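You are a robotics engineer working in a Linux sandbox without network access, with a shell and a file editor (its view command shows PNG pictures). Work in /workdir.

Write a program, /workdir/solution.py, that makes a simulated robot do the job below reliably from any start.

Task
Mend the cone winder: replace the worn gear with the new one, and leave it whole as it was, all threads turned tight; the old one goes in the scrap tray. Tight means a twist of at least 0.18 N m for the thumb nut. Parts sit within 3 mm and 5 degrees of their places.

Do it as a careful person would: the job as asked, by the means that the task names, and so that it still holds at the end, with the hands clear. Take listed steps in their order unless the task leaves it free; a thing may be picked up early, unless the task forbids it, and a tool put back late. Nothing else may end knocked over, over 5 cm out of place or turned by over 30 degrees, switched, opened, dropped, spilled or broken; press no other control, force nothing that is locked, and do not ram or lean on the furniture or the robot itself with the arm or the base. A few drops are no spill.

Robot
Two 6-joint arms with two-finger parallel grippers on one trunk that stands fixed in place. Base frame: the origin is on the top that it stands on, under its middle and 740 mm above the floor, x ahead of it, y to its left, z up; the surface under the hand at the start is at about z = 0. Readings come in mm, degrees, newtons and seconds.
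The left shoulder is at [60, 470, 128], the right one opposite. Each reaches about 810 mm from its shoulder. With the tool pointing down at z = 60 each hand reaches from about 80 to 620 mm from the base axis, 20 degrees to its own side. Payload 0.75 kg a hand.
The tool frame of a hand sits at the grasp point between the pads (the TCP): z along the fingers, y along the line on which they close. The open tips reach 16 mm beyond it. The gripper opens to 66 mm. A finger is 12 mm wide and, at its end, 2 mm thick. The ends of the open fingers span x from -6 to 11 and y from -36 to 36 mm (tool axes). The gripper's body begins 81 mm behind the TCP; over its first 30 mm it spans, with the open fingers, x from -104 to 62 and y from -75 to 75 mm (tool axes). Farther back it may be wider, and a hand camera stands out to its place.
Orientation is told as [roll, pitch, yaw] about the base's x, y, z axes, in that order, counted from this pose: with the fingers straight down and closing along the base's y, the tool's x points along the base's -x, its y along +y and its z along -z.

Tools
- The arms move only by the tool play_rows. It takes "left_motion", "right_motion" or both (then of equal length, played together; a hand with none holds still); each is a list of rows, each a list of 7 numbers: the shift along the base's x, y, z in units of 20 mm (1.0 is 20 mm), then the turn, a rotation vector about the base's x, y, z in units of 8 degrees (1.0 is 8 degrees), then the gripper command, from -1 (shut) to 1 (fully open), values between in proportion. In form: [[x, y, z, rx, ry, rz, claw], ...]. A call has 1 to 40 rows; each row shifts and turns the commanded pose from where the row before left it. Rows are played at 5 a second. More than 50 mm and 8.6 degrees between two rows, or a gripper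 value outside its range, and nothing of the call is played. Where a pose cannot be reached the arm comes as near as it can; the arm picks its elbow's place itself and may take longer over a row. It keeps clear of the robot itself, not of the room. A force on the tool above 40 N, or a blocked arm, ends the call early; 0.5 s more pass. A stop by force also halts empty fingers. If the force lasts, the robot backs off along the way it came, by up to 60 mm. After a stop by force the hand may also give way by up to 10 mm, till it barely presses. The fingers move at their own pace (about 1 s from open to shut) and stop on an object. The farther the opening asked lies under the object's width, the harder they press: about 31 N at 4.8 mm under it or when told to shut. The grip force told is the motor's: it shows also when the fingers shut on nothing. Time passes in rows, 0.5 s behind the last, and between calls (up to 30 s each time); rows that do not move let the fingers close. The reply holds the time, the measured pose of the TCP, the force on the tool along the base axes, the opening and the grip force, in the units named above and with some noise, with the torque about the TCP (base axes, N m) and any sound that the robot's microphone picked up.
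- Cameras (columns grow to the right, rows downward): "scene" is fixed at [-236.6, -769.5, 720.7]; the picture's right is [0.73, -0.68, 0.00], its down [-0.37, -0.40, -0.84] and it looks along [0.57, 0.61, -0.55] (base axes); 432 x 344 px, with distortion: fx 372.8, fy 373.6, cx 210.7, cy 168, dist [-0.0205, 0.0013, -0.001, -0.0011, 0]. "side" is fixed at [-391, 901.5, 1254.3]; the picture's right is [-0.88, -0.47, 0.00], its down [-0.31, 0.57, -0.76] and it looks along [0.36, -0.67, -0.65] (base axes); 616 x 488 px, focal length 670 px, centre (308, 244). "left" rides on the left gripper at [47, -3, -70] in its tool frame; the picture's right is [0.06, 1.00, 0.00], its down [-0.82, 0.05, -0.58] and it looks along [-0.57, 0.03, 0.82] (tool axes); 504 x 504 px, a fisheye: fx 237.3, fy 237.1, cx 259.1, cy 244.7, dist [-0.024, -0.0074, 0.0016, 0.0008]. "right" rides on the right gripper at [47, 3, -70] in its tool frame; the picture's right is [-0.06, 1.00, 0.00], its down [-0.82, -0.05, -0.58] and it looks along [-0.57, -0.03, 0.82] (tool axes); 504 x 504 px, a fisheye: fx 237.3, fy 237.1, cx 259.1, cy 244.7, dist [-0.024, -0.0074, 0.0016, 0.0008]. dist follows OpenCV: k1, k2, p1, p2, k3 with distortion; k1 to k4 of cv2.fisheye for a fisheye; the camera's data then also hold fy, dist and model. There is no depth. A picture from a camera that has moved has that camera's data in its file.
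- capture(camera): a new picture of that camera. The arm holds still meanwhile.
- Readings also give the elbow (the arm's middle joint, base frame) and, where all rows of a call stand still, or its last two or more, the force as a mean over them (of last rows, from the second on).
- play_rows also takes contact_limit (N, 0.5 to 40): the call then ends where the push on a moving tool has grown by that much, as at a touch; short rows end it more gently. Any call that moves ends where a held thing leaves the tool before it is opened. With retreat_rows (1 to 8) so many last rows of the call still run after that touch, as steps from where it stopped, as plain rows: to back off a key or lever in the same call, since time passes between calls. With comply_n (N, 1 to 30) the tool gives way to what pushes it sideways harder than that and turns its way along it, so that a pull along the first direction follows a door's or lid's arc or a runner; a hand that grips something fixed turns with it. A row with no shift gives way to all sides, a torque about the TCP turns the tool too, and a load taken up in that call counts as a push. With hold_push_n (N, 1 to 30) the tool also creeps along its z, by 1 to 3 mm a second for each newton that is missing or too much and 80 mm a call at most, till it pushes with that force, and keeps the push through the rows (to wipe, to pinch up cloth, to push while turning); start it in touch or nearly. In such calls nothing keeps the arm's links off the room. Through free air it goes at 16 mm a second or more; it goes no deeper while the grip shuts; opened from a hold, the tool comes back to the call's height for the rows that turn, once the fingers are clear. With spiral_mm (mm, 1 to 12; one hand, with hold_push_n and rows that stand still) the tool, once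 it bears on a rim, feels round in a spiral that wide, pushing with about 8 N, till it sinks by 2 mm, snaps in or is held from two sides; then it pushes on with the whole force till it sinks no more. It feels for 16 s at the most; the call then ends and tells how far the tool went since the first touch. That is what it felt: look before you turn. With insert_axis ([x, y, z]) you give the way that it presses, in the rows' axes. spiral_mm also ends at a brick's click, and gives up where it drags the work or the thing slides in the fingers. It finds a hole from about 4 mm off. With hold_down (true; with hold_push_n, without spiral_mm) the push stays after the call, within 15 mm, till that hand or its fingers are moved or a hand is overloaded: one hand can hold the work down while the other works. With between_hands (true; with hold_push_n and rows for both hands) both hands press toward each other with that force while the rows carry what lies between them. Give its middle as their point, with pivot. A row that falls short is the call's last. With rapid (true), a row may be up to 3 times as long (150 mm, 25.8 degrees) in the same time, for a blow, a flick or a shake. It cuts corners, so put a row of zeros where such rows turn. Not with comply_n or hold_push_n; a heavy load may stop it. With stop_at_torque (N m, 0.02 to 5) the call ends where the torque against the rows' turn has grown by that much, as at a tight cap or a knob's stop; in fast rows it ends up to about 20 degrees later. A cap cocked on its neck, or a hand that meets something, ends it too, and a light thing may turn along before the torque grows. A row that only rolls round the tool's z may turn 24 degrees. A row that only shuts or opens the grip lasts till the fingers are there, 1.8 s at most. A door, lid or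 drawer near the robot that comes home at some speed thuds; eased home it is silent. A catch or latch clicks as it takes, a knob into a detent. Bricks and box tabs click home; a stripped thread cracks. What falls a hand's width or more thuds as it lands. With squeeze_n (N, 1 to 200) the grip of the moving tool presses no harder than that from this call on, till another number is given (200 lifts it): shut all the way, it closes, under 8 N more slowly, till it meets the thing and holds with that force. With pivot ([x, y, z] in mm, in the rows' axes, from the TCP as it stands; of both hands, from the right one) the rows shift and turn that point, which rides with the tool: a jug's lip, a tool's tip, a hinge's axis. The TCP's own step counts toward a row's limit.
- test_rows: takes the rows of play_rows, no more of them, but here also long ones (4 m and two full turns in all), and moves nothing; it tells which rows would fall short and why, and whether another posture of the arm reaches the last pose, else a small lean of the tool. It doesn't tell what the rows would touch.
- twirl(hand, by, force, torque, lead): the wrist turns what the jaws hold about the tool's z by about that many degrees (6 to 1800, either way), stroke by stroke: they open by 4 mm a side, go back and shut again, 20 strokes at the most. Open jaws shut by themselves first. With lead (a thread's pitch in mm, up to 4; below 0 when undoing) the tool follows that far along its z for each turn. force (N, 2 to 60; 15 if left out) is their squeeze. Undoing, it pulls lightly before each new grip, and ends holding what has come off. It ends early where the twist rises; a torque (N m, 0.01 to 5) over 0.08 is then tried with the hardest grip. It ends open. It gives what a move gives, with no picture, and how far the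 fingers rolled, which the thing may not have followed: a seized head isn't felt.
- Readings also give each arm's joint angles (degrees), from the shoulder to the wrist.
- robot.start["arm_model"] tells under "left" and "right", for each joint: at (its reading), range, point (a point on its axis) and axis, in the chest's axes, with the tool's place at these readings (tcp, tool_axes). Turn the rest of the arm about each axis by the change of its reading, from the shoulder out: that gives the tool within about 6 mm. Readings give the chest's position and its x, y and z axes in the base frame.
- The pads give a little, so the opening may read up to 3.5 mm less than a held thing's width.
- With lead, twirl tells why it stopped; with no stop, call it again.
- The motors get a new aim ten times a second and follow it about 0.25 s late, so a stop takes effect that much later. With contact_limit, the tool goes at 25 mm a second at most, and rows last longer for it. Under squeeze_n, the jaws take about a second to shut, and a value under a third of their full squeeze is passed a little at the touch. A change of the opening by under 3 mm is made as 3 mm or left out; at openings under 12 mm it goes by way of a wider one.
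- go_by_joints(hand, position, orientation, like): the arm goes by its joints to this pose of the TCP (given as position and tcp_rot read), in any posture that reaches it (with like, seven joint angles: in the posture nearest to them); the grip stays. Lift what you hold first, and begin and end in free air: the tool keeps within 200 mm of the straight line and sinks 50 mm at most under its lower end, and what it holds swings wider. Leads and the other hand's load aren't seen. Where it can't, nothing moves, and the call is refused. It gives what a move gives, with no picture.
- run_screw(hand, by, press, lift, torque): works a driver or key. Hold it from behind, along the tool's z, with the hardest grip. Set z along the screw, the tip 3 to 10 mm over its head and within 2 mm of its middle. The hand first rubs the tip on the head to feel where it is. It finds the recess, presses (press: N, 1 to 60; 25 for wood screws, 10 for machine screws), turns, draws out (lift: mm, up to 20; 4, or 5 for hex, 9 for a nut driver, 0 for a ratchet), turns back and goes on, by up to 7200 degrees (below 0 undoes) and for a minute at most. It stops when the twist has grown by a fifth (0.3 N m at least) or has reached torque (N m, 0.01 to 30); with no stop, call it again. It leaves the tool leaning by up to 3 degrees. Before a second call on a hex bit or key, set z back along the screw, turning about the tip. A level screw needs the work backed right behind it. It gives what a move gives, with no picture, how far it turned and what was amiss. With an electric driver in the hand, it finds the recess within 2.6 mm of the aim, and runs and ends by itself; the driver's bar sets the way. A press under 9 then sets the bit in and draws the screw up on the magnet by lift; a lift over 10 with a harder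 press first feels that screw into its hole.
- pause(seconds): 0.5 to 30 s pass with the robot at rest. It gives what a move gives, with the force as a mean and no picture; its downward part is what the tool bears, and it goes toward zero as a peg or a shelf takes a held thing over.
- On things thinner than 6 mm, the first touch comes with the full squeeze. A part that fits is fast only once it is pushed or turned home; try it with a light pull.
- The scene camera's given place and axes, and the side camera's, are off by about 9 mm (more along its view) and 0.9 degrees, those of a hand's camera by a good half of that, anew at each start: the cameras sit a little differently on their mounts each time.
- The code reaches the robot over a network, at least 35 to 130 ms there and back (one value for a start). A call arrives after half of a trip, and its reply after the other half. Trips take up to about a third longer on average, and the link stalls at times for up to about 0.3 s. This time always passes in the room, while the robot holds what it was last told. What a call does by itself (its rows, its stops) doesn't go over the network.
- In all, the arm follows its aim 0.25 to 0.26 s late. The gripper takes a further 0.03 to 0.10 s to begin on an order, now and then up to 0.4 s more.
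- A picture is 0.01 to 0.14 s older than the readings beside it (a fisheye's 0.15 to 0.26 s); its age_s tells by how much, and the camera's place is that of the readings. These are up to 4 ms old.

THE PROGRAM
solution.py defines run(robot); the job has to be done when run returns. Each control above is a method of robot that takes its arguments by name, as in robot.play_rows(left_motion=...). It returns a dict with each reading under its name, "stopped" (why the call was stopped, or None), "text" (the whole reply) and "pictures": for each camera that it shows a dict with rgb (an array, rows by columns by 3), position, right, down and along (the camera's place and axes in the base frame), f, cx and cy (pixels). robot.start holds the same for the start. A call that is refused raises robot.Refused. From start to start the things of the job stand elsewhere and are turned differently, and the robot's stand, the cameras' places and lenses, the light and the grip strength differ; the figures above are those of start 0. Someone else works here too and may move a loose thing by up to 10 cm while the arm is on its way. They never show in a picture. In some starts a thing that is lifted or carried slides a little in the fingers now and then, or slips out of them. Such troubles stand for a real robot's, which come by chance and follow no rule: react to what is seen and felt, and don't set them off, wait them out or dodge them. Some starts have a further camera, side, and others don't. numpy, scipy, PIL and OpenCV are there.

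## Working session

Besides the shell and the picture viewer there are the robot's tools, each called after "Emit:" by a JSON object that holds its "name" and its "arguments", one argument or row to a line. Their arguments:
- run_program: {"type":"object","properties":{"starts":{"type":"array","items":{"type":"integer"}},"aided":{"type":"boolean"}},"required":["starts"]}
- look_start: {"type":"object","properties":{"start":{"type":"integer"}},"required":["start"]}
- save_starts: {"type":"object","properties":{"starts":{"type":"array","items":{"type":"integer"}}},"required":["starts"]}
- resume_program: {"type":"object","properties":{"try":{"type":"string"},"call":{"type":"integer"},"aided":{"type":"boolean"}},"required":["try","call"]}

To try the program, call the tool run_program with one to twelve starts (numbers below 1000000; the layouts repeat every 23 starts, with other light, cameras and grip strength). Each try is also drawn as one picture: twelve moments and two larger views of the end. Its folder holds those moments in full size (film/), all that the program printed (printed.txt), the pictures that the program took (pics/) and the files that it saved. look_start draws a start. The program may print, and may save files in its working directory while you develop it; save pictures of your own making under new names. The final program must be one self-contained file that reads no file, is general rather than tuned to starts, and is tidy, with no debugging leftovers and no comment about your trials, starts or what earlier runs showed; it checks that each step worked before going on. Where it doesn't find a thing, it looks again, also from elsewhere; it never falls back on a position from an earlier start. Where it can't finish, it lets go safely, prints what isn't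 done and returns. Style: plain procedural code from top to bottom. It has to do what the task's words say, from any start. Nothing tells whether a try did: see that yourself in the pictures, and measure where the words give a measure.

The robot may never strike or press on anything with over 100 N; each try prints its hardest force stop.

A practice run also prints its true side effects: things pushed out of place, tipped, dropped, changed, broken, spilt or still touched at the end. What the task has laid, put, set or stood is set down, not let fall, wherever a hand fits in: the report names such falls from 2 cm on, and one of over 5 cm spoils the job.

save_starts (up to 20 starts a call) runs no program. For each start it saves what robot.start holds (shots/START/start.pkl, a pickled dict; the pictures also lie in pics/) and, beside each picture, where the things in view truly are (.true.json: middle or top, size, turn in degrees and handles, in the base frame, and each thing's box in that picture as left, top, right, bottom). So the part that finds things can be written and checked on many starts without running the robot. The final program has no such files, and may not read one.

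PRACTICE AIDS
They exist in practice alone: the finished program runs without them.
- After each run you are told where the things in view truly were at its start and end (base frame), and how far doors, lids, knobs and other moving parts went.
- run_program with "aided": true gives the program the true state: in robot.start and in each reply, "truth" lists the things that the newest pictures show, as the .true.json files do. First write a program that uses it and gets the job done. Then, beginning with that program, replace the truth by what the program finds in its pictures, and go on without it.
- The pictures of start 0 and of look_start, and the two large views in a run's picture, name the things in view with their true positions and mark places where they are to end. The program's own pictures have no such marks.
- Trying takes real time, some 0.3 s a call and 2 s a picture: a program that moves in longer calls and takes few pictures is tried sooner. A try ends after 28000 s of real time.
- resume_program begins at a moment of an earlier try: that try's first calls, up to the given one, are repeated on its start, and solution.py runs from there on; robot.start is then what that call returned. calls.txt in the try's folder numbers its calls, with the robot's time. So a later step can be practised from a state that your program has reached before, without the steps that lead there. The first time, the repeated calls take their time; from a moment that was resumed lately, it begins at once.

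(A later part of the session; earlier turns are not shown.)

```bash
cd /workdir; cat dev/p1_vision.py dev/p2_shapes.py
```

```text
import time
from collections import namedtuple

import cv2
import numpy as np
from scipy.spatial.transform import Rotation

# ---------------------------------------------------------------- poses (4 x 4, mm and degrees)

X, Y, Z = np.eye(3)


def pose(shift=(0, 0, 0), turn=(0, 0, 0)):
    T = np.eye(4)
    T[:3, :3] = Rotation.from_rotvec(np.array(turn, float), degrees=True).as_matrix()
    T[:3, 3] = shift
    return T


def inv(T):
    return np.linalg.inv(T)


def apply(T, points):
    return np.asarray(points, float) @ T[:3, :3].T + T[:3, 3]


def turn_of(T):
    return Rotation.from_matrix(T[:3, :3]).as_rotvec(degrees=True)


def gap(A, B):
    """The shift and the turn, in the common frame's axes, that take pose A to pose B."""
    return np.r_[B[:3, 3] - A[:3, 3], turn_of(B @ inv(A))]


def moved(T, step):
    """Pose T shifted by step[:3] and turned about its own origin by step[3:], in the outer frame's axes."""
    out = pose(turn=step[3:]) @ T if len(step) > 3 else T.copy()
    out[:3, 3] = T[:3, 3] + step[:3]
    return out


def lowest(T, points):
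    return apply(T, points)[:, 2].min()


def raised(T, height):
    return moved(T, height * Z)


def angle_between(a, b):
    return float(np.degrees(np.arctan2(size(np.cross(a, b)), a @ b)))


def wrapped(angle):
    return (angle + 180) % 360 - 180


def size(v):
    return float(np.linalg.norm(v))


def unit(v):
    return v / (np.linalg.norm(v, axis=-1, keepdims=True) + 1e-12)


# ---------------------------------------------------------------- the fisheye cameras


def camera_pose(pic):
    T = np.eye(4)
    u, _, v = np.linalg.svd(np.stack([pic["right"], pic["down"], pic["along"]], 1))
    T[:3, :3], T[:3, 3] = u @ v, pic["position"]
    return T


def lens(pic, angle):
    k, a = pic["dist"], angle * angle
    return 1 + a * (k[0] + a * (k[1] + a * (k[2] + a * k[3])))


def project(pic, points):
    off = np.hypot(points[..., 0], points[..., 1]) + 1e-9
    angle = np.arctan2(off, points[..., 2])
    scale = angle * lens(pic, angle) / off
    return points[..., :2] * scale[..., None] * [pic["f"], pic["fy"]] + [pic["cx"], pic["cy"]]


def rays(pic, pixels):
    flat = (np.asarray(pixels, float) - [pic["cx"], pic["cy"]]) / [pic["f"], pic["fy"]]
    off = np.linalg.norm(flat, axis=-1) + 1e-9
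    angle = off
    for _ in range(5):
        angle = off / lens(pic, angle)
    return np.concatenate([flat * (np.sin(angle) / off)[..., None], np.cos(angle)[..., None]], -1)


def in_view(pic, pixels, margin=8):
    rows, cols = pic["rgb"].shape[:2]
    u, v = pixels[..., 0], pixels[..., 1]
    inside = (u > margin) & (v > margin) & (u < cols - margin) & (v < rows - margin)
    return inside & (np.hypot(u - pic["cx"], v - pic["cy"]) < 252 - margin)


def sample(image, pixels):
    pixels = np.ascontiguousarray(pixels, np.float32)
    return cv2.remap(image, pixels[..., 0], pixels[..., 1], cv2.INTER_CUBIC, borderMode=cv2.BORDER_REPLICATE)


# ---------------------------------------------------------------- shapes: every thing is a list of convex solids

PAINTS = {
    "wood": (205, 170, 115), "mat": (135, 146, 150), "teal": (45, 110, 112), "black": (52, 51, 54),
    "yellow": (180, 145, 60), "steel": (185, 182, 178), "brass": (185, 155, 70), "cream": (228, 218, 190),
    "shade": (85, 90, 90), "red": (190, 58, 55), "white": (240, 240, 236), "finger": (55, 55, 56), "hole": (40, 38, 36),
}
PAINT_NUMBER = {name: number for number, name in enumerate(PAINTS)}


def solid(paint, rings, step=2.5, trust=1.0):
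    """A convex solid through rings of corners (bottom to top, anticlockwise), with points along its edges."""
    V = np.array(rings, float)
    N = np.roll(V, -1, 1)
    side = unit(np.cross(N[1:] - V[:-1], V[1:] - N[:-1]))
    cap = unit(np.cross(V, N).sum(1))
    faces = np.concatenate([np.broadcast_to(-cap[0], V[:1].shape), side, np.broadcast_to(cap[-1], V[:1].shape)])
    start = np.r_[V.reshape(-1, 3), V[:-1].reshape(-1, 3)]
    span = np.r_[(N - V).reshape(-1, 3), (V[1:] - V[:-1]).reshape(-1, 3)]
    one = np.r_[faces[:-1].reshape(-1, 3), side.reshape(-1, 3)]
    other = np.r_[faces[1:].reshape(-1, 3), np.roll(side, 1, 1).reshape(-1, 3)]
    counts = np.maximum(1, np.round(np.linalg.norm(span, axis=1) / step)).astype(int)
    edge = np.repeat(np.arange(len(span)), counts)
    share = (np.arange(len(edge)) - np.repeat(np.cumsum(counts) - counts, counts) + 0.5) / counts[edge]
    corners = V.reshape(-1, 3)
    normals = np.r_[side.reshape(-1, 3), -cap[:1], cap[-1:]]
    middle = (corners.min(0) + corners.max(0)) / 2
    return {
        "paint": PAINT_NUMBER[paint], "trust": trust, "corners": corners, "normals": normals,
        "offsets": (corners @ normals.T).max(0), "middle": middle,
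        "radius": np.linalg.norm(corners - middle, axis=1).max(), "edge": edge, "share": share,
        "points": start[edge] + span[edge] * share[:, None], "along": unit(span)[edge],
        "one": one[edge], "other": other[edge],
    }


def turned(paint, profile, y=0.0, sides=32, **more):
    """A solid of revolution from (radius, height) pairs."""
    a = np.arange(sides) * 2 * np.pi / sides
    return solid(paint, [np.c_[r * np.cos(a), y + r * np.sin(a), np.full(sides, z)] for r, z in profile], **more)


def slab(paint, middle, half, corner, levels, **more):
    """A block with rounded upright edges; levels are (inset, height) pairs."""
    rings = []
    for inset, z in levels:
        ring = []
        for quarter, signs in enumerate([(1, 1), (-1, 1), (-1, -1), (1, -1)]):
            for a in np.linspace(0, np.pi / 2, 6 if corner > 3 else 2) + quarter * np.pi / 2:
                bend = max(corner - inset, 0.05)
                xy = np.array(signs) * (np.array(half) - inset - bend) + bend * np.array([np.cos(a), np.sin(a)])
                ring.append([*(xy + middle), z])
        rings.append(ring)
    return solid(paint, rings, **more)


def filling(solids, step=4.0):
    """Points along the edges of these solids and all through them."""
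    points = []
    for s in solids:
        axes = [np.linspace(low, high, int((high - low) / step) + 2) for low, high in zip(s["corners"].min(0), s["corners"].max(0))]
        grid = np.stack(np.meshgrid(*axes), -1).reshape(-1, 3)
        points += [s["points"][::3], grid[(grid @ s["normals"].T < s["offsets"] + 0.1).all(1)]]
    return np.concatenate(points)


def cast(scene, directions):
    """For rays from the camera: the distance to the first solid that each meets, its paint and its thing's name.

    A scene holds, under each thing's name, its solids and its pose in the camera's frame.
    """
    depth = np.full(len(directions), 1e6)
    paint = np.full(len(directions), PAINT_NUMBER["wood"])
    thing = np.full(len(directions), "table", object)
    for name, (solids, T) in scene.items():
        eye, local = inv(T)[:3, 3], directions @ T[:3, :3]
        for s in solids:
            to = s["middle"] - eye
            near = np.flatnonzero((local @ to) ** 2 >= to @ to - s["radius"] ** 2)
            if not len(near):
                continue
            slope = local[near] @ s["normals"].T
            reach = (s["offsets"] - s["normals"] @ eye) / np.where(np.abs(slope) < 1e-9, 1e-9, slope)
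            enter = np.where(slope < 0, reach, 0).max(1)
            leave = np.where(slope >= 0, reach, 1e6).min(1)
            hit = (enter < leave) & (enter > 0) & (enter < depth[near])
            depth[near[hit]], paint[near[hit]], thing[near[hit]] = enter[hit], s["paint"], name
    return depth, paint, thing


# ---------------------------------------------------------------- fitting shapes to the edges in a picture


def tones(rgb):
    """Colours as brightness and two hue contrasts, on a scale where shading counts little."""
    c = np.log(np.maximum(np.asarray(rgb, np.float32), 0) + 12)
    r, g, b = c[..., 0], c[..., 1], c[..., 2]
    return np.stack([0.45 * (r + g + b) / 3, r - g, 0.8 * (g - b)], -1)


PAINT_TONES = tones(list(PAINTS.values()))


def outline(pic, scene, names, clear=2.5):
    """Points on the visible outline of these things, with the change of colour expected across it."""
    rows = [np.zeros((0, 15))]
    for number, name in enumerate(names):
        solids, T = scene[name]
        eye = inv(T)[:3, 3]
        for s in solids:
            sight = eye - s["points"]
            rim = (((sight * s["one"]).sum(1) > 0) != ((sight * s["other"]).sum(1) > 0)) & (s["trust"] > 0)
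            rows.append(np.c_[s["points"][rim], apply(T, s["points"][rim]), s["along"][rim] @ T[:3, :3].T,
                              (s["one"] + s["other"])[rim] @ T[:3, :3].T,
                              np.tile([s["paint"], s["trust"], number], (rim.sum(), 1))])
    table = np.concatenate(rows)
    table = table[in_view(pic, project(pic, table[:, 3:6]))]
    seen, owner = table[:, 3:6], table[:, 14].astype(int)
    pixels = project(pic, seen)
    way = unit(project(pic, seen + 0.1 * table[:, 6:9]) - pixels)
    normal = np.c_[way[:, 1], -way[:, 0]]
    normal *= np.sign(((project(pic, seen + 0.1 * table[:, 9:12]) - pixels) * normal).sum(1))[:, None]
    probes = pixels + np.array([-clear, -0.5, 0.5, clear])[:, None, None] * normal
    depth, paint, thing = [a.reshape(4, -1) for a in cast(scene, rays(pic, probes).reshape(-1, 3))]
    change = PAINT_TONES[paint[2]] - PAINT_TONES[paint[1]]
    good = (thing[1] == np.array(names, object)[owner]) & (paint[1] == table[:, 12])
    good &= (paint[0] == paint[1]) & (paint[2] == paint[3])
    good &= (depth[2] > np.linalg.norm(seen, axis=1) - 3) & (np.linalg.norm(change, axis=1) > 0.07)
    return {"points": table[good, :3], "pixels": pixels[good], "normal": normal[good], "change": change[good],
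            "trust": table[good, 13], "owner": owner[good], "scale": pic["f"] / np.linalg.norm(seen[good], axis=1),
            "shiny": (paint[1:3, good] == PAINT_NUMBER["brass"]).any(0)}


def find_edges(pic, line, reach):
    """How far along its normal each outline point finds the expected edge, and how clear that edge is (0 to 1)."""
    steps = np.arange(-reach - 3, reach + 3.01, 0.5)
    profile = sample(pic["image"], line["pixels"][:, None] + steps[None, :, None] * line["normal"][:, None])
    strength = np.linalg.norm(line["change"], axis=1)
    tone = tones(profile)
    jump = (tone[:, 7:-3] + tone[:, 8:-2] - tone[:, 3:-7] - tone[:, 2:-8])[:, 1:-1] / 2
    along = (jump * unit(line["change"])[:, None]).sum(2)
    score = (along - 0.4 * np.sqrt(np.maximum((jump ** 2).sum(2) - along ** 2, 0))) / strength[:, None]
    if reach <= 3:  # brass mirrors what is around it, so any edge that is this near will do
        score = np.maximum(score, 1.25 * line["shiny"][:, None] * np.linalg.norm(jump, axis=2))
    best = (score * np.exp(-0.3 * (steps[6:-6] / reach) ** 2)).argmax(1)
    row = np.arange(len(best))
    clarity = np.clip(score[row, best] / 0.45, 0, 1) * (best > 0) * (best < score.shape[1] - 1)
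    window = profile[row[:, None], best[:, None] + np.arange(13)]
    across = window[:, 9:11].mean(1) - window[:, 2:4].mean(1)
    grey = across.mean(1, keepdims=True)
    level = (window * (across - 0.6 * grey)[:, None]).sum(2)
    slope = np.maximum(level[:, 2:] - level[:, :-2], 0)[:, 1:-1]
    weight = np.maximum(slope - 0.5 * slope.max(1, keepdims=True), 0) + 1e-9
    offset = steps[best + 6] + (weight * np.linspace(-2, 2, 9)).sum(1) / weight.sum(1)
    return offset, np.where(clarity > 0.25, clarity, 0)


def fit(pic, scene, names, movers, reaches, vague=()):
    """Moves things of the scene till the outlines of those named lie on the picture's edges. Vague things count little.

    Each mover is (the things that move as one, the frame that they move in, how far they may be off in its axes).
    Returns the new scene, for each name how many points of its outline fit and how many it has, and the covariance
    of the movers' free steps.
    """
    spread = np.concatenate([mover[2] for mover in movers]).astype(float)
    free, steps = np.flatnonzero(spread), np.zeros(len(spread))

    def scene_at(steps):
        out = dict(scene)
        for (things, frame, _), step in zip(movers, steps.reshape(-1, 6)):
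            move = frame @ pose(step[:3], step[3:]) @ inv(frame)
            out.update({name: (out[name][0], move @ out[name][1]) for name in things})
        return out

    def misses(steps):
        now = scene_at(steps)
        T = np.array([now[name][1] for name in names])[line["owner"]]
        seen = np.einsum("nij,nj->ni", T[:, :3, :3], line["points"]) + T[:, :3, 3]
        return ((project(pic, seen) - goal) * line["normal"]).sum(1)

    for reach in reaches:
        line = outline(pic, scene_at(steps), names)
        if len(line["points"]) < 8:
            return scene, {name: (0, 0) for name in names}, np.diag(spread[free] ** 2)
        line["trust"] *= np.where([name in vague for name in names], 1.0 if reach > 4 else 0.03, 1.0)[line["owner"]]
        offset, clarity = find_edges(pic, line, reach)
        goal = line["pixels"] + offset[:, None] * line["normal"]
        miss = misses(steps)
        J = np.transpose([misses(steps + 0.01 * e) - miss for e in np.eye(len(steps))[free]]) / 0.01
        for tolerance in np.maximum(reach * np.array([0.6, 0.4, 0.25, 0.15, 0.15]), 0.5):
            weight = line["trust"] * clarity / (1 + (miss / tolerance) ** 2) ** 1.5 / (4 * tolerance) ** 2
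            stiff = 1 / spread[free] ** 2
            doubt = inv(J.T @ (J * weight[:, None]) + np.diag(stiff))
            steps[free] -= doubt @ (J.T @ (weight * miss) + stiff * steps[free])
            miss = misses(steps)
    fitting = (np.abs(miss) < np.maximum(1.0, 0.55 * line["scale"])) & (clarity > 0)
    quality = {name: (fitting[line["owner"] == n].sum(), (line["owner"] == n).sum()) for n, name in enumerate(names)}
    return scene_at(steps), quality, doubt


def tally(quality, *names):
    """How many points on the outlines of these things fit, and their share of all."""
    count, total = np.sum([quality[name] for name in names], axis=0)
    return int(count), float(count / max(total, 1))


# ---------------------------------------------------------------- the winder, its parts and the fingers
# The room's frame has its origin on the table under the winder's middle pin as it stands at first; y runs along the
# row of gears towards the crank, z is up. A part's own frame has its origin on its axis, in its underside.

MAT_Z = 11.0
DRIVE_Y, SPINDLE_Y = 72.0, -50.0


def shaft_shape(y, gear_radius):
    return [turned("black", [(gear_radius, 32), (gear_radius, 40)], y, trust=0),
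            turned("black", [(11, 40), (11, 56)], y),
            turned("black", [(5, 56), (5, 82.5)], y, trust=0),
            turned("steel", [(5.1, 82.5), (3.5, 84)], y, step=1)]


def gear_shape(paint, teeth=0):
    solids = [turned(paint, [(11, 8), (11, 24)]), *[turned("hole", [(4.2, z), (4.2, z + 0.05)], step=1) for z in (-0.05, 24)]]
    if not teeth:
        return solids + [turned(paint, [(32.5, 0), (32.5, 8)], sides=64, trust=0.3)]
    tooth = np.array([(29, -2.2, 0), (34, -0.85, 0), (34, 0.85, 0), (29, 2.2, 0)])
    rings = [apply(pose(turn=(0, 0, angle)), tooth) for angle in np.arange(teeth) * 360 / teeth]
    solids += [solid(paint, [ring, ring + 8 * Z], step=2) for ring in rings]
    return solids + [turned(paint, [(29.5, 0), (29.5, 8)], sides=64, trust=0)]


def tray_shape(half, corner):
    floor = slab("red", (0, 0), (half, half), corner, [(1.5, 0), (0, 4)])
    outer = floor["corners"][24:][[0, 2, 3, 5] + 6 * np.arange(4)[:, None]].reshape(-1, 3)
    inner = outer * (1 - 4 / half, 1 - 4 / half, 1)
    rings = np.stack([outer, np.roll(outer, -1, 0), np.roll(inner, -1, 0), inner], 1)
    return [floor] + [solid("red", [ring, ring + 18 * Z]) for ring in rings]


SHAPES = {
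    "board": [slab("mat", (64.9, -80.0), (139.0, 359.2), 0.1, [(0, 10.6), (0, 10.9)], step=5)],
    "base": [slab("teal", (0, 20), (52, 121.4), 15, [(0, 16.4), (0.7, 27.9), (1.2, 29), (2.3, 29.5)]),
             slab("shade", (0, 20), (51.7, 121.1), 15, [(0, 12), (0, 16.4)], trust=0),
             slab("teal", (0, 127.5), (15.6, 6.6), 2, [(0, 30), (0, 56), (1, 57)]),
             slab("teal", (0, -87.5), (15.6, 6.6), 2, [(0, 30), (0, 56), (1, 57)]),
             turned("steel", [(3.9, 30), (3.9, 77), (3, 78)], trust=0),
             *shaft_shape(DRIVE_Y, 42), *shaft_shape(SPINDLE_Y, 20)],
    "worn gear": gear_shape("yellow"),
    "new gear": gear_shape("white"),
    "bridge": [slab("steel", (0, 20), (15, 116), 0.1, [(0, -0.2), (0, 10)]),
               *[turned("hole", [(r, 10), (r, 10.05)], y, step=1) for r, y in ((5.55, SPINDLE_Y), (4.7, 0), (5.55, DRIVE_Y))]],
    "nut": [turned("brass", [(8.4, 0), (8.4, 5.2)]),
            turned("brass", [(12.9, 5.2), (13.4, 5.7), (13.4, 15.3), (12.4, 16.3)], sides=64),
            *[turned("hole", [(4, z), (4, z + 0.05)], step=1, trust=0.3) for z in (-0.05, 16.3)]],
    "head": [turned("cream", [(22.5, 0), (23.2, 0.7), (23.2, 3), (22.5, 3.7)]),
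             turned("cream", [(18.2, 3.7), (18.19, 15), (12.65, 65.3), (8.4, 70)])],
    "crank": [turned("red", [(12.3, 0), (13, 0.7), (13, 24.7), (12.3, 25.4)]),
              slab("red", (0, 23.3), (7.6, 23.3), 2, [(0, 18.1), (0, 23.7)]),
              turned("black", [(4.3, 24), (7.9, 32), (8.45, 49.7), (4.65, 54)], 38.1)],
    "tray": tray_shape(51.8, 11.5),
}
ROUND = ("worn gear", "new gear", "nut", "head")
TOOTHED = {"worn gear": gear_shape("yellow", 32), "new gear": gear_shape("white", 32)}
SEATS = {
    "worn gear": pose((0, 0, 32)), "new gear": pose((0, 0, 32)), "bridge": pose((0, 0, 57)), "nut": pose((0, 0, 67)),
    "head": pose((0, SPINDLE_Y, 69)), "crank": pose((0, DRIVE_Y, 69)),
}
CORNERS = {name: np.concatenate([s["corners"] for s in solids]) for name, solids in SHAPES.items()}
FILLINGS = {name: filling(SHAPES[name]) for name in [*SEATS, "tray"]}
ENTRIES = {"worn gear": 46, "new gear": 46, "bridge": 21, "nut": 11, "head": 15, "crank": 15}  # the pin's end over each seat
LOOSE = {"nut": 7.0, "head": 5.0, "crank": 3.0}  # how high over its seat a part rests when it is not made fast
ALL_ROUND = range(0, 360, 20)
GEAR_RESTS = [((0, 0, 0), [0]), ((180, 0, 0), [0]), ((144, 0, 0), range(0, 360, 30))]
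RESTS = {  # the tilts at which a part can lie, the upright one first, each with the turns that look different
    "worn gear": GEAR_RESTS, "new gear": GEAR_RESTS, "tray": [((0, 0, 0), range(0, 90, 10))],
    "bridge": [((0, 0, 0), range(0, 360, 6))],
    "nut": [((0, 0, 0), [0]), ((180, 0, 0), [0]), ((90, 0, 0), range(0, 360, 30)), ((48, 0, 0), range(0, 360, 30))],
    "head": [((0, 0, 0), [0]), ((99.7, 0, 0), ALL_ROUND)],
    "crank": [((-29, 0, 0), ALL_ROUND), ((-10.7, 89.4, 0), ALL_ROUND), ((-10.7, -89.4, 0), ALL_ROUND)],
}
SURROUNDINGS = [  # the table, and the room to be left for the leaflet and the other things beyond the board
    slab("wood", (0, 0), (900, 900), 0.1, [(0, -50), (0, 0)], step=1e4),
    solid("white", [[(x, -650, z), (430, -650, z), (430, -195, z), (x, -195, z)] for x, z in ((222, 0), (390, 275))], step=1e4),
    slab("white", (250, 450), (200, 148), 0.1, [(0, 0), (0, 122)], step=1e4),
]
TRUNK = [  # the robot's own foot and its pole, which leans back, in the base frame
    turned("black", [(48, 0), (48, 85)], sides=12, step=1e4),
    solid("black", [[(x + 25 * a, 25 * b, z) for a, b in ((1, 1), (-1, 1), (-1, -1), (1, -1))] for x, z in ((0, 85), (-130, 480))], step=1e4),
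]


def finger_shape(width):
    """Both fingers and the gripper's body in the tool's frame. Only the tapered ends are exact."""
    solids = []
    for side in (1, -1):
        def ring(z, back, front, inner, outer):
            low, high = sorted([side * (width / 2 + inner), side * (width / 2 + outer)])
            return [[back, low, z], [front, low, z], [front, high, z], [back, high, z]]

        solids += [
            solid("finger", [ring(-24, -15.4, 16.5, 3.8, 19.2), ring(16, -1.35, 8.55, 0, 1.6)], step=1),
            solid("finger", [ring(-85, -38, 30, 6, 36), ring(-24, -15.4, 16.5, 3.8, 19.2)], step=10, trust=0),
            solid("finger", [ring(-55, 0, 31, 6, 32), ring(-42, 0, 33, 5, 30), ring(-33, 0, 26, 4.5, 26)], step=10, trust=0),
        ]
    body = slab("finger", (-32, 0), (72, 75), 0.1, [(0, -260), (0, -78)], step=1e3, trust=0)
    camera = slab("finger", (50, 0), (20, 25), 0.1, [(0, -95), (0, -55)], step=1e3, trust=0)
    return solids + [body, camera]
```

```bash
cd /workdir; cat dev/p3_arm.py; cat dev/hooks.py; cat dev/dk.py
```

```text
# ---------------------------------------------------------------- the arms

HANDS = ("left", "right")
DOWN = np.diag([-1.0, 1.0, -1.0, 1.0])
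JOINTS = [0, 1, 3, 4, 5, 6]
POSTURES = np.array([[-90, -90, 22, -80, 10, -180], [180, 120, 170, 80, 170, 180]])  # the joint angles that are used
ELBOW_UP = np.array([60.0, 25, 70, 0, 85, 60])
STIFFNESS = np.array([2.6, 5.0, 6.0, 0.9, 1.4, 0.4])  # N m for each degree more

session = {}  # the robot, its last reply and what has been learnt so far
arms = {}
parts = {}  # for each thing whose place is known: what it is on, and its pose on that


class Unfinished(Exception):
    """A step of the job could not be done."""


class Mishap(Unfinished):
    """A step went wrong in a way that another attempt may mend."""


def down(position, yaw=0.0, pitch=0.0):
    """The pose of a hand that points down."""
    return pose(position, (0, 0, yaw)) @ pose(turn=(0, pitch, 0)) @ DOWN


def reading(hand, name):
    return np.array(session["reply"][f"{hand}_{name}"], float)


def read_pose(hand):
    T = pose(reading(hand, "position"))
    T[:3, :3] = Rotation.from_euler("xyz", reading(hand, "tcp_rot"), degrees=True).as_matrix()
    return T @ DOWN


def chain(hand, q):
    """The tool's pose at these joint angles, and how it changes with each."""
    arm, T, axes, points = arms[hand], np.eye(4), [], []
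    turns = Rotation.from_rotvec(arm["axes"] * (q - arm["at"])[:, None], degrees=True).as_matrix()
    for axis, point, R in zip(arm["axes"], arm["points"], turns):
        axes.append(T[:3, :3] @ axis)
        points.append(apply(T, point))
        T = T @ np.r_[np.c_[R, point - R @ point], [[0, 0, 0, 1]]]
    T = T @ arm["tool"]
    return T, np.r_[np.radians(np.cross(axes, T[:3, 3] - points)).T, np.transpose(axes)]


def solve(hand, goal, q, damping=0.02):
    """The joint angles near q that bring the tool to the goal."""
    weights = np.array([1, 1, 1, 3, 3, 3.0])
    for _ in range(12):
        T, J = chain(hand, q)
        J = J * weights[:, None]
        step = np.linalg.solve(J.T @ J + damping * np.eye(6), J.T @ (gap(T, goal) * weights))
        q = q + step / max(1.0, np.abs(step).max() / 15)
        if np.abs(step).max() < 0.003:
            break
    return q


def set_up_arm(hand):
    start = session["reply"]
    model, chest = start["arm_model"][hand], np.array(start["chest position"])
    tool = pose(chest + model["tcp"])
    tool[:3, :3] = Rotation.from_matrix(np.transpose(model["tool_axes"])).as_matrix()
    at, mount = np.array(model["at"])[JOINTS], inv(read_pose(hand)) @ camera_pose(start["pictures"][hand])
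    arms[hand] = {
        "range": np.clip(np.array(model["range"])[JOINTS].T + [[3], [-3]], *POSTURES),
        "at": at, "axes": unit(np.array(model["axis"])[JOINTS]), "points": np.array(model["point"])[JOINTS] + chest,
        "tool": tool, "q": at, "aim": at.copy(), "rows": 0, "claw": 1.0, "lessons": np.zeros(6),
        "sag": np.array([0, 0, -0.4, 0, 0, 0.1]), "friction": np.array([0.15, 0.3, 0.42, 0.15, 0.18, 0.2]),
        "spin": np.sign(np.array(model["axis"][-1]) @ tool[:3, 2]), "mount": mount, "given mount": mount, "finger mount": mount,
    }


def use(tool, **arguments):
    """Calls one of the robot's tools and takes in the readings."""
    session["reply"] = getattr(session["robot"], tool)(**arguments)
    session["snaps"] += "snap" in session["reply"]["text"]
    for hand in HANDS:
        arms[hand]["q"] = solve(hand, read_pose(hand), reading(hand, "joint angles")[JOINTS])
    return session["reply"]


def pose_at(hand, q):
    """Where in the room the hand truly is when its joints read q."""
    return arms[hand]["frame"] @ chain(hand, q + arms[hand]["offsets"])[0]


def hand_pose(hand):
    return pose_at(hand, arms[hand]["q"])


def joints_for(hand, goal, near):
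    arm = arms[hand]
    return solve(hand, inv(arm["frame"]) @ goal, near + arm["offsets"]) - arm["offsets"]


def posture(hand, goal):
    """The joint angles for a pose in the room with the elbow up, or None where the arm has none."""
    arm, q = arms[hand], ELBOW_UP.copy()
    for _ in range(2):
        seen = (inv(pose_at(hand, q)) @ goal)[:3, 0]
        q[5] = wrapped(q[5] + arm["spin"] * np.degrees(np.arctan2(seen[1], seen[0])))
        q = joints_for(hand, goal, q)
    q[5] = wrapped(q[5])
    miss = gap(pose_at(hand, q), goal)
    return q if size(miss) < 0.5 and (q > arm["range"][0]).all() and (q < arm["range"][1]).all() else None


def row_of(hand, step):
    return [*(np.array(step[:3]) / 20), *(np.array(step[3:]) / 8), arms[hand]["claw"]]


def play(hand, rows, **options):
    for first in range(0, len(rows), 40):
        reply = use("play_rows", **{hand + "_motion": [[float(v) for v in row] for row in rows[first:first + 40]]}, **options)
        if reply["stopped"] or "out of reach" in reply["text"]:
            return reply["stopped"] or "out of reach"
    return None


def leads(hand, q):
    """By how many degrees each joint's aim has to lead it: to bear the arm's weight, and to overcome its friction."""
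    load = abs(np.degrees(chain(hand, q)[1][2, 1])) * np.eye(6)[1]
    return arms[hand]["sag"] - 0.003 * load, arms[hand]["friction"] + 0.0018 * load


def aim_at(hand, aims, most=8.4, **options):
    """Sends the joints' aims through these angles. Returns why the arm was stopped, if it was."""
    arm, rows = arms[hand], []
    poses = [chain(hand, aim)[0] for aim in [arm["aim"], *aims]]
    for before, after in zip(poses, poses[1:]):
        step = gap(before, after)
        pieces = int(max(size(step[:3]) / 48, size(step[3:]) / most)) + 1
        rows += [row_of(hand, step / pieces)] * pieces
    stopped = play(hand, rows, **options)
    arm["aim"], arm["rows"] = (arm["q"], np.inf) if stopped else (aims[-1], arm["rows"] + len(rows))
    return stopped


def steer(hand, path, free=True, force=(0, 0, 0), **options):
    """Takes the arm through these joint angles, one set a row, building up this force (N) along the way.

    A joint that is to move is led by its friction, one that is to stand is not. Moves in free air teach the leads.
    """
    arm, aims = arms[hand], []
    first, mark, heading = arm["q"], arm["q"], np.zeros(6)
    torques = np.degrees(chain(hand, first + arm["offsets"])[1][:3]).T @ (np.array(force) @ arm["frame"][:3, :3]) / 1000
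    for number, q in enumerate(path):
        going = np.abs(q - mark) > 0.08
        heading, mark = np.where(going, np.sign(q - mark), heading), np.where(going, q, mark)
        sag, friction = leads(hand, q)
        aims.append(q + sag + heading * friction + torques / STIFFNESS * (number + 1) / len(path))
    stopped = aim_at(hand, aims, **options)
    if free and not stopped:
        telling = heading * (path[-1] - [first, *path][max(len(path) - 3, 0)]) > 0.6
        arm["lessons"] += telling
        lesson = telling * np.clip(path[-1] - arm["q"], -0.7, 0.7) * np.maximum(0.1, 1 / (arm["lessons"] + 3))
        arm["sag"], arm["friction"] = arm["sag"] + lesson, np.maximum(arm["friction"] + 0.3 * heading * lesson, 0.05)
    return stopped


def follow(hand, poses, **options):
    check_hold(hand)
    path = [arms[hand]["q"]]
    for goal in poses:
        path.append(joints_for(hand, goal, path[-1]))
        if size(gap(pose_at(hand, path[-1]), goal)) > 2 or abs(path[-1][5]) > 174:
            raise Mishap(f"the way is out of the {hand} arm's reach")
    return steer(hand, path[1:], **options)


def line(hand, start, goal, speed):
    """Poses along the straight way, at most speed mm apart and closer at both ends. The wrist keeps to its range."""
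    step, rolls = gap(start, goal), np.zeros(2)
    if size(step[3:]) > 8:
        ends = [posture(hand, T) for T in (start, goal)]
        rolls = arms[hand]["spin"] * np.array([arms[hand]["q"][5] if q is None else q[5] for q in ends])
        start = start @ pose(turn=-rolls[0] * Z)
        step = gap(start, goal @ pose(turn=-rolls[1] * Z))
    count = max(size(step[:3]) / speed, (size(step[3:]) + abs(rolls[1] - rolls[0])) / 6)
    if count <= 1:
        return [goal]
    share = np.linspace(0, 1, int(np.ceil(1.25 * count)) + 2)[1:]
    share -= 0.25 * np.sin(2 * np.pi * share) / (2 * np.pi)
    return [moved(start, step * s) @ pose(turn=(rolls[0] + s * (rolls[1] - rolls[0])) * Z) for s in share]


def go(hand, *goals, speed=28.0):
    """Moves through free air, by way of each goal in turn."""
    path, start = [], hand_pose(hand)
    for goal in goals:
        path += line(hand, start, goal, speed)
        start = goal
    stopped = follow(hand, path)
    if stopped:
        raise Mishap(f"the {hand} arm was stopped on its way ({stopped})")


def levers(hand, at):
    """Where a point of the tool's frame is, and how each joint shifts it and turns the tool, for each degree."""
    arm = arms[hand]
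    T, J = chain(hand, arm["q"] + arm["offsets"])
    R = arm["frame"][:3, :3]
    swings = np.cross(np.radians(J[3:].T), T[:3, :3] @ at).T
    return apply(arm["frame"] @ T, at), np.r_[R @ (J[:3] + swings), R @ J[3:]]


def sink(hand, depth):
    """Lowers the hand by the shoulder alone. Friction locks the other joints, so it does not stray sideways."""
    arm, step = arms[hand], -depth / levers(hand, np.zeros(3))[1][2, 1]
    sag, friction = leads(hand, arm["q"])
    aims = np.tile(arm["aim"], (int(abs(depth) / 2.5) + 2, 1))
    aims[:, 1] = arm["q"][1] + sag[1] + np.sign(step) * friction[1] + np.linspace(0, step, len(aims) + 1)[1:]
    stopped = aim_at(hand, aims)
    if stopped:
        raise Mishap(f"the {hand} arm was stopped ({stopped})")


def trim(hand, goal, at, short=0.0, across=0.45, along=1.3, about=1.5):
    """Brings a point of the tool's frame to its place at the goal, or so many mm short of it on the shoulder's arc.

    The shoulder sets the height and the wrist the rest. The joints stick and then jump by a mm or more, so a joint
    that is a little off backs away and comes again, till the point is near enough.
    """
    arm, used, back_off = arms[hand], [1, 3, 4, 5], np.array([0, 0.8, 0, 0.8, 0.9, 1.0])
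    planned, idle = joints_for(hand, goal, arm["q"]), back_off == 0
    for attempt in range(24):
        point, J = levers(hand, at)
        miss = np.r_[apply(goal, at) - point, gap(hand_pose(hand), goal)[5]]
        step = np.zeros(6)
        step[used] = np.linalg.solve(J[np.ix_([0, 1, 2, 5], used)], miss)
        step[1] += short / J[2, 1]
        errors = np.linalg.norm(J[:3], axis=0) * np.abs(step) / (1 + 0.04 * attempt)
        astray = size(errors[3:5]) > across
        wanted = np.r_[0, errors[1] > along, 0, astray & (errors[3:5] > 0.6 * across), abs(miss[3]) > about * (1 + 0.04 * attempt)]
        if attempt and not wanted.any():
            log("trim", attempt, errors[[1, 3, 4]], miss)
            return
        target, heading = np.where(idle, planned, arm["q"] + wanted * step), wanted * np.sign(step)
        near = heading * (np.abs(step) < back_off)
        if near[1]:
            heading[1] = near[1] = np.sign(-J[2, 1])
        sag, friction = leads(hand, target)
        before, there = target + sag - near * (back_off + friction), target + sag + heading * friction
        stopped = aim_at(hand, [before, before, there, there] * int(wanted.any()) + [target + sag])
        if stopped:
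            raise Mishap(f"the {hand} arm was stopped ({stopped})")
        arm["sag"] += (0.15 * wanted + 0.08 * idle) * np.clip(target - arm["q"], -0.5, 0.5)
    log("trim failed", errors, miss)


def arrive(hand, goal, at, short=0.0, **limits):
    """Comes down on a pose from just above it, finely."""
    q = joints_for(hand, goal, arms[hand]["q"])
    q[1] += (short + 6) / levers(hand, at)[1][2, 1]
    above = pose_at(hand, q)
    if hand_pose(hand)[2, 3] > above[2, 3] + 14:
        go(hand, raised(above, 9), speed=16)
    for _ in range(3):
        go(hand, above, speed=5)
        miss = gap(hand_pose(hand), above)
        if size(miss[:2]) < 3 and size(miss[3:]) < 1.2:
            break
    trim(hand, goal, at, short, **limits)


def set_opening(hand, width):
    arms[hand]["claw"] = float(np.clip(width / 33 - 1, -1, 1))
    play(hand, [row_of(hand, np.zeros(6))])
    return float(reading(hand, "width"))


def swing(hand, goal):
    """Goes through free air by the joints. After that the commanded pose is known exactly."""
    arm = arms[hand]
    q = joints_for(hand, goal, arm["q"])
    aim = q + leads(hand, q)[0]
    T = chain(hand, aim)[0]
    orientation = Rotation.from_matrix((T @ DOWN)[:3, :3]).as_euler("xyz", degrees=True)
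    use("go_by_joints", hand=hand, position=T[:3, 3].tolist(), orientation=orientation.tolist(),
        like=np.insert(aim, 2, 0).tolist())
    arm["aim"], arm["rows"] = aim, 0


def relax(hand):
    """Lets the arm rest where it is, pushing on nothing."""
    steer(hand, [arms[hand]["q"]], free=False)


def roll(hand, angle, speed=20.0, **options):
    """Turns the wrist's last joint alone; above 0 is clockwise, seen from behind the hand."""
    arm = arms[hand]
    turns = np.linspace(0, arm["spin"] * angle, int(np.ceil(abs(angle) / speed)) + 1)[1:]
    return aim_at(hand, [arm["aim"] + turn * np.eye(6)[5] for turn in turns], 24, **options)


def twist(hand, angle, centre, **options):
    """Like roll, but about a line through this point of the tool's frame, which the wrist keeps in its place."""
    arm, (point, J), aims = arms[hand], levers(hand, centre), []
    for turn in np.linspace(0, arm["spin"] * angle, int(np.ceil(abs(angle) / 8.25)) + 1)[1:]:
        step = turn * np.eye(6)[5]
        step[3:5] = np.linalg.solve(J[:2, 3:5], (point - apply(pose_at(hand, arm["q"] + step), centre))[:2])
        aims.append(arm["aim"] + step)
    return aim_at(hand, aims, **options)


import pickle
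np.set_printoptions(precision=2, suppress=True, linewidth=200)
KEPT = []
DEV = {"from": None, "step": 0, "truth": True, "until": None}
import builtins
def log(*a):
    with open("log.txt", "a") as f: builtins.print(f"[{session['reply']['clock']:.0f}]", *a, file=f)
def print(*a):
    log(*a); builtins.print(f"[{session['reply']['clock']:.0f}]", str(a[0])[:150])
def keep(pic):
    n = len(KEPT); KEPT.append(n)
    d = {k: v for k, v in pic.items() if k not in ("image", "fingers", "rgb")}
    d["png"] = cv2.imencode(".png", pic["rgb"])[1]
    d["width"] = float(reading(pic["hand"], "width")); d["parts"] = {k: dict(v) for k, v in parts.items()}; d["clock"] = session["reply"]["clock"]
    d["widths"] = {h: float(reading(h, "width")) for h in HANDS}; d["untouched"] = set(session["untouched"]); d["q"] = arms[pic["hand"]]["q"]; d["hands"] = {h: hand_pose(h) for h in HANDS}; d["truth"] = session["reply"].get("truth")
    pickle.dump(d, open(f"k{session['reply']['clock']:06.1f}_{n}.pkl", "wb"))
def status(hand, tag=""):
    r = session["reply"]; T = hand_pose(hand)
    log(tag, hand, T[:3, 3], turn_of(T @ inv(DOWN)), "F", r[hand + "_force"], "M", r[hand + "_moment"], "w", r[hand + "_width"], r[hand + "_grasp_force"], r["stopped"], [l for l in r["text"].split("\n") if not l.startswith(("left_", "right_", "chest", "clock", "left joints", "right joints", "truth"))])
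def truth(*names):
    if "truth" not in session["robot"].start or not DEV["truth"]: return
    r = session["robot"].capture(camera="side" if "side" in session["robot"].start["pictures"] or DEV.get("side") else "scene")
    for t in r.get("truth", {"things": []})["things"] if isinstance(r.get("truth"), dict) else r.get("truth", []):
        if "centre" in t and any(n in t["name"] for n in names): log("TRUE", t["name"], t["centre"], t.get("yaw"), t.get("tilt"))
def save_state(tag):
    pickle.dump(({h: {**a, "grip": tuple(a["grip"])} for h, a in arms.items()}, parts, {k: v for k, v in session.items() if k not in ("robot", "reply")}), open(f"state_{tag}.pkl", "wb")); log("STATE", tag, session["reply"]["clock"])
TRACE = []
_use = use
def use(tool, **arguments):
    r = _use(tool, **arguments)
    TRACE.append({"tool": tool, "args": arguments, "reply": {k: v for k, v in r.items() if k not in ("pictures", "truth")}, "q": {h: arms[h]["q"].copy() for h in HANDS}, "true": {h: hand_pose(h) for h in HANDS}, "aim": {h: arms[h]["aim"].copy() for h in HANDS}})
    return r
def save_trace():
    pickle.dump((TRACE, {h: {**a, "grip": None} for h, a in arms.items()}), open("trace.pkl", "wb"))
def load_state(robot, path):
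    session.update(robot=robot, reply=robot.start)
    a, p, *s = pickle.load(open(path, "rb")); arms.update(a); parts.update(p); session.update(*s)
    for h in HANDS: arms[h]["grip"] = Grip(*arms[h]["grip"])
_persist = persist
def persist(step, *arguments):
    DEV["step"] += 1
    if DEV["from"] and DEV["step"] <= DEV["from"][1]: return
    if DEV["until"] and DEV["step"] > DEV["until"]: return
    if step is not begin: log("STEP", DEV["step"], step.__name__, *arguments)
    _persist(step, *arguments); save_state(DEV["step"])
_run = run
def run(robot):
    global set_up_arm
    if DEV["from"]:
        set_up_arm = lambda h: h == "right" and load_state(robot, f"/workdir/runs/{DEV['from'][0]}/state_{DEV['from'][1]}.pkl")
    try: _run(robot)
    finally: save_trace()
def mean_force(hand):
    play(hand, [row_of(hand, np.zeros(6))] * 3); return session["reply"].get(hand + "_mean force")
import sys; sys.path.insert(0,"/workdir/dev")
from dv import *
import pickle,glob
for f in ('p2_shapes','p3_arm','p4_look','p5_handle','p6_job'): exec(open(f'/workdir/dev/{f}.py').read())
def loadk(path):
    d=pickle.load(open(path,'rb')); d['rgb']=cv2.imdecode(d['png'],1); d['image']=d['rgb'].astype(np.float32); d['name']=path
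    d['fingers']=finger_shape(d['width']); return d
def ks(run): return sorted(glob.glob(f'/workdir/runs/{run}/k*.pkl'))
def plane(pic,T,z,x0,x1,y0,y1,res=0.125):
    xs=np.arange(x0,x1,res); ys=np.arange(y0,y1,res); P=np.stack(np.meshgrid(xs,ys,[z]),-1)[:,:,0]
    return sample(pic['rgb'],project(pic,apply(T,P)))[:,:,::-1].copy()

def log(*a): print(*a)
def keep(p): pass
def enter(p):
    """make the offline state equal to that of picture p"""
    global hand_pose, reading
    parts.clear(); parts.update({k:dict(v) for k,v in p['parts'].items()}); session['untouched']=p.get('seated',p.get('untouched',set()))
    hand_pose=lambda h:p['hands'][h]
    reading=lambda h,n:p['widths'][h]
```

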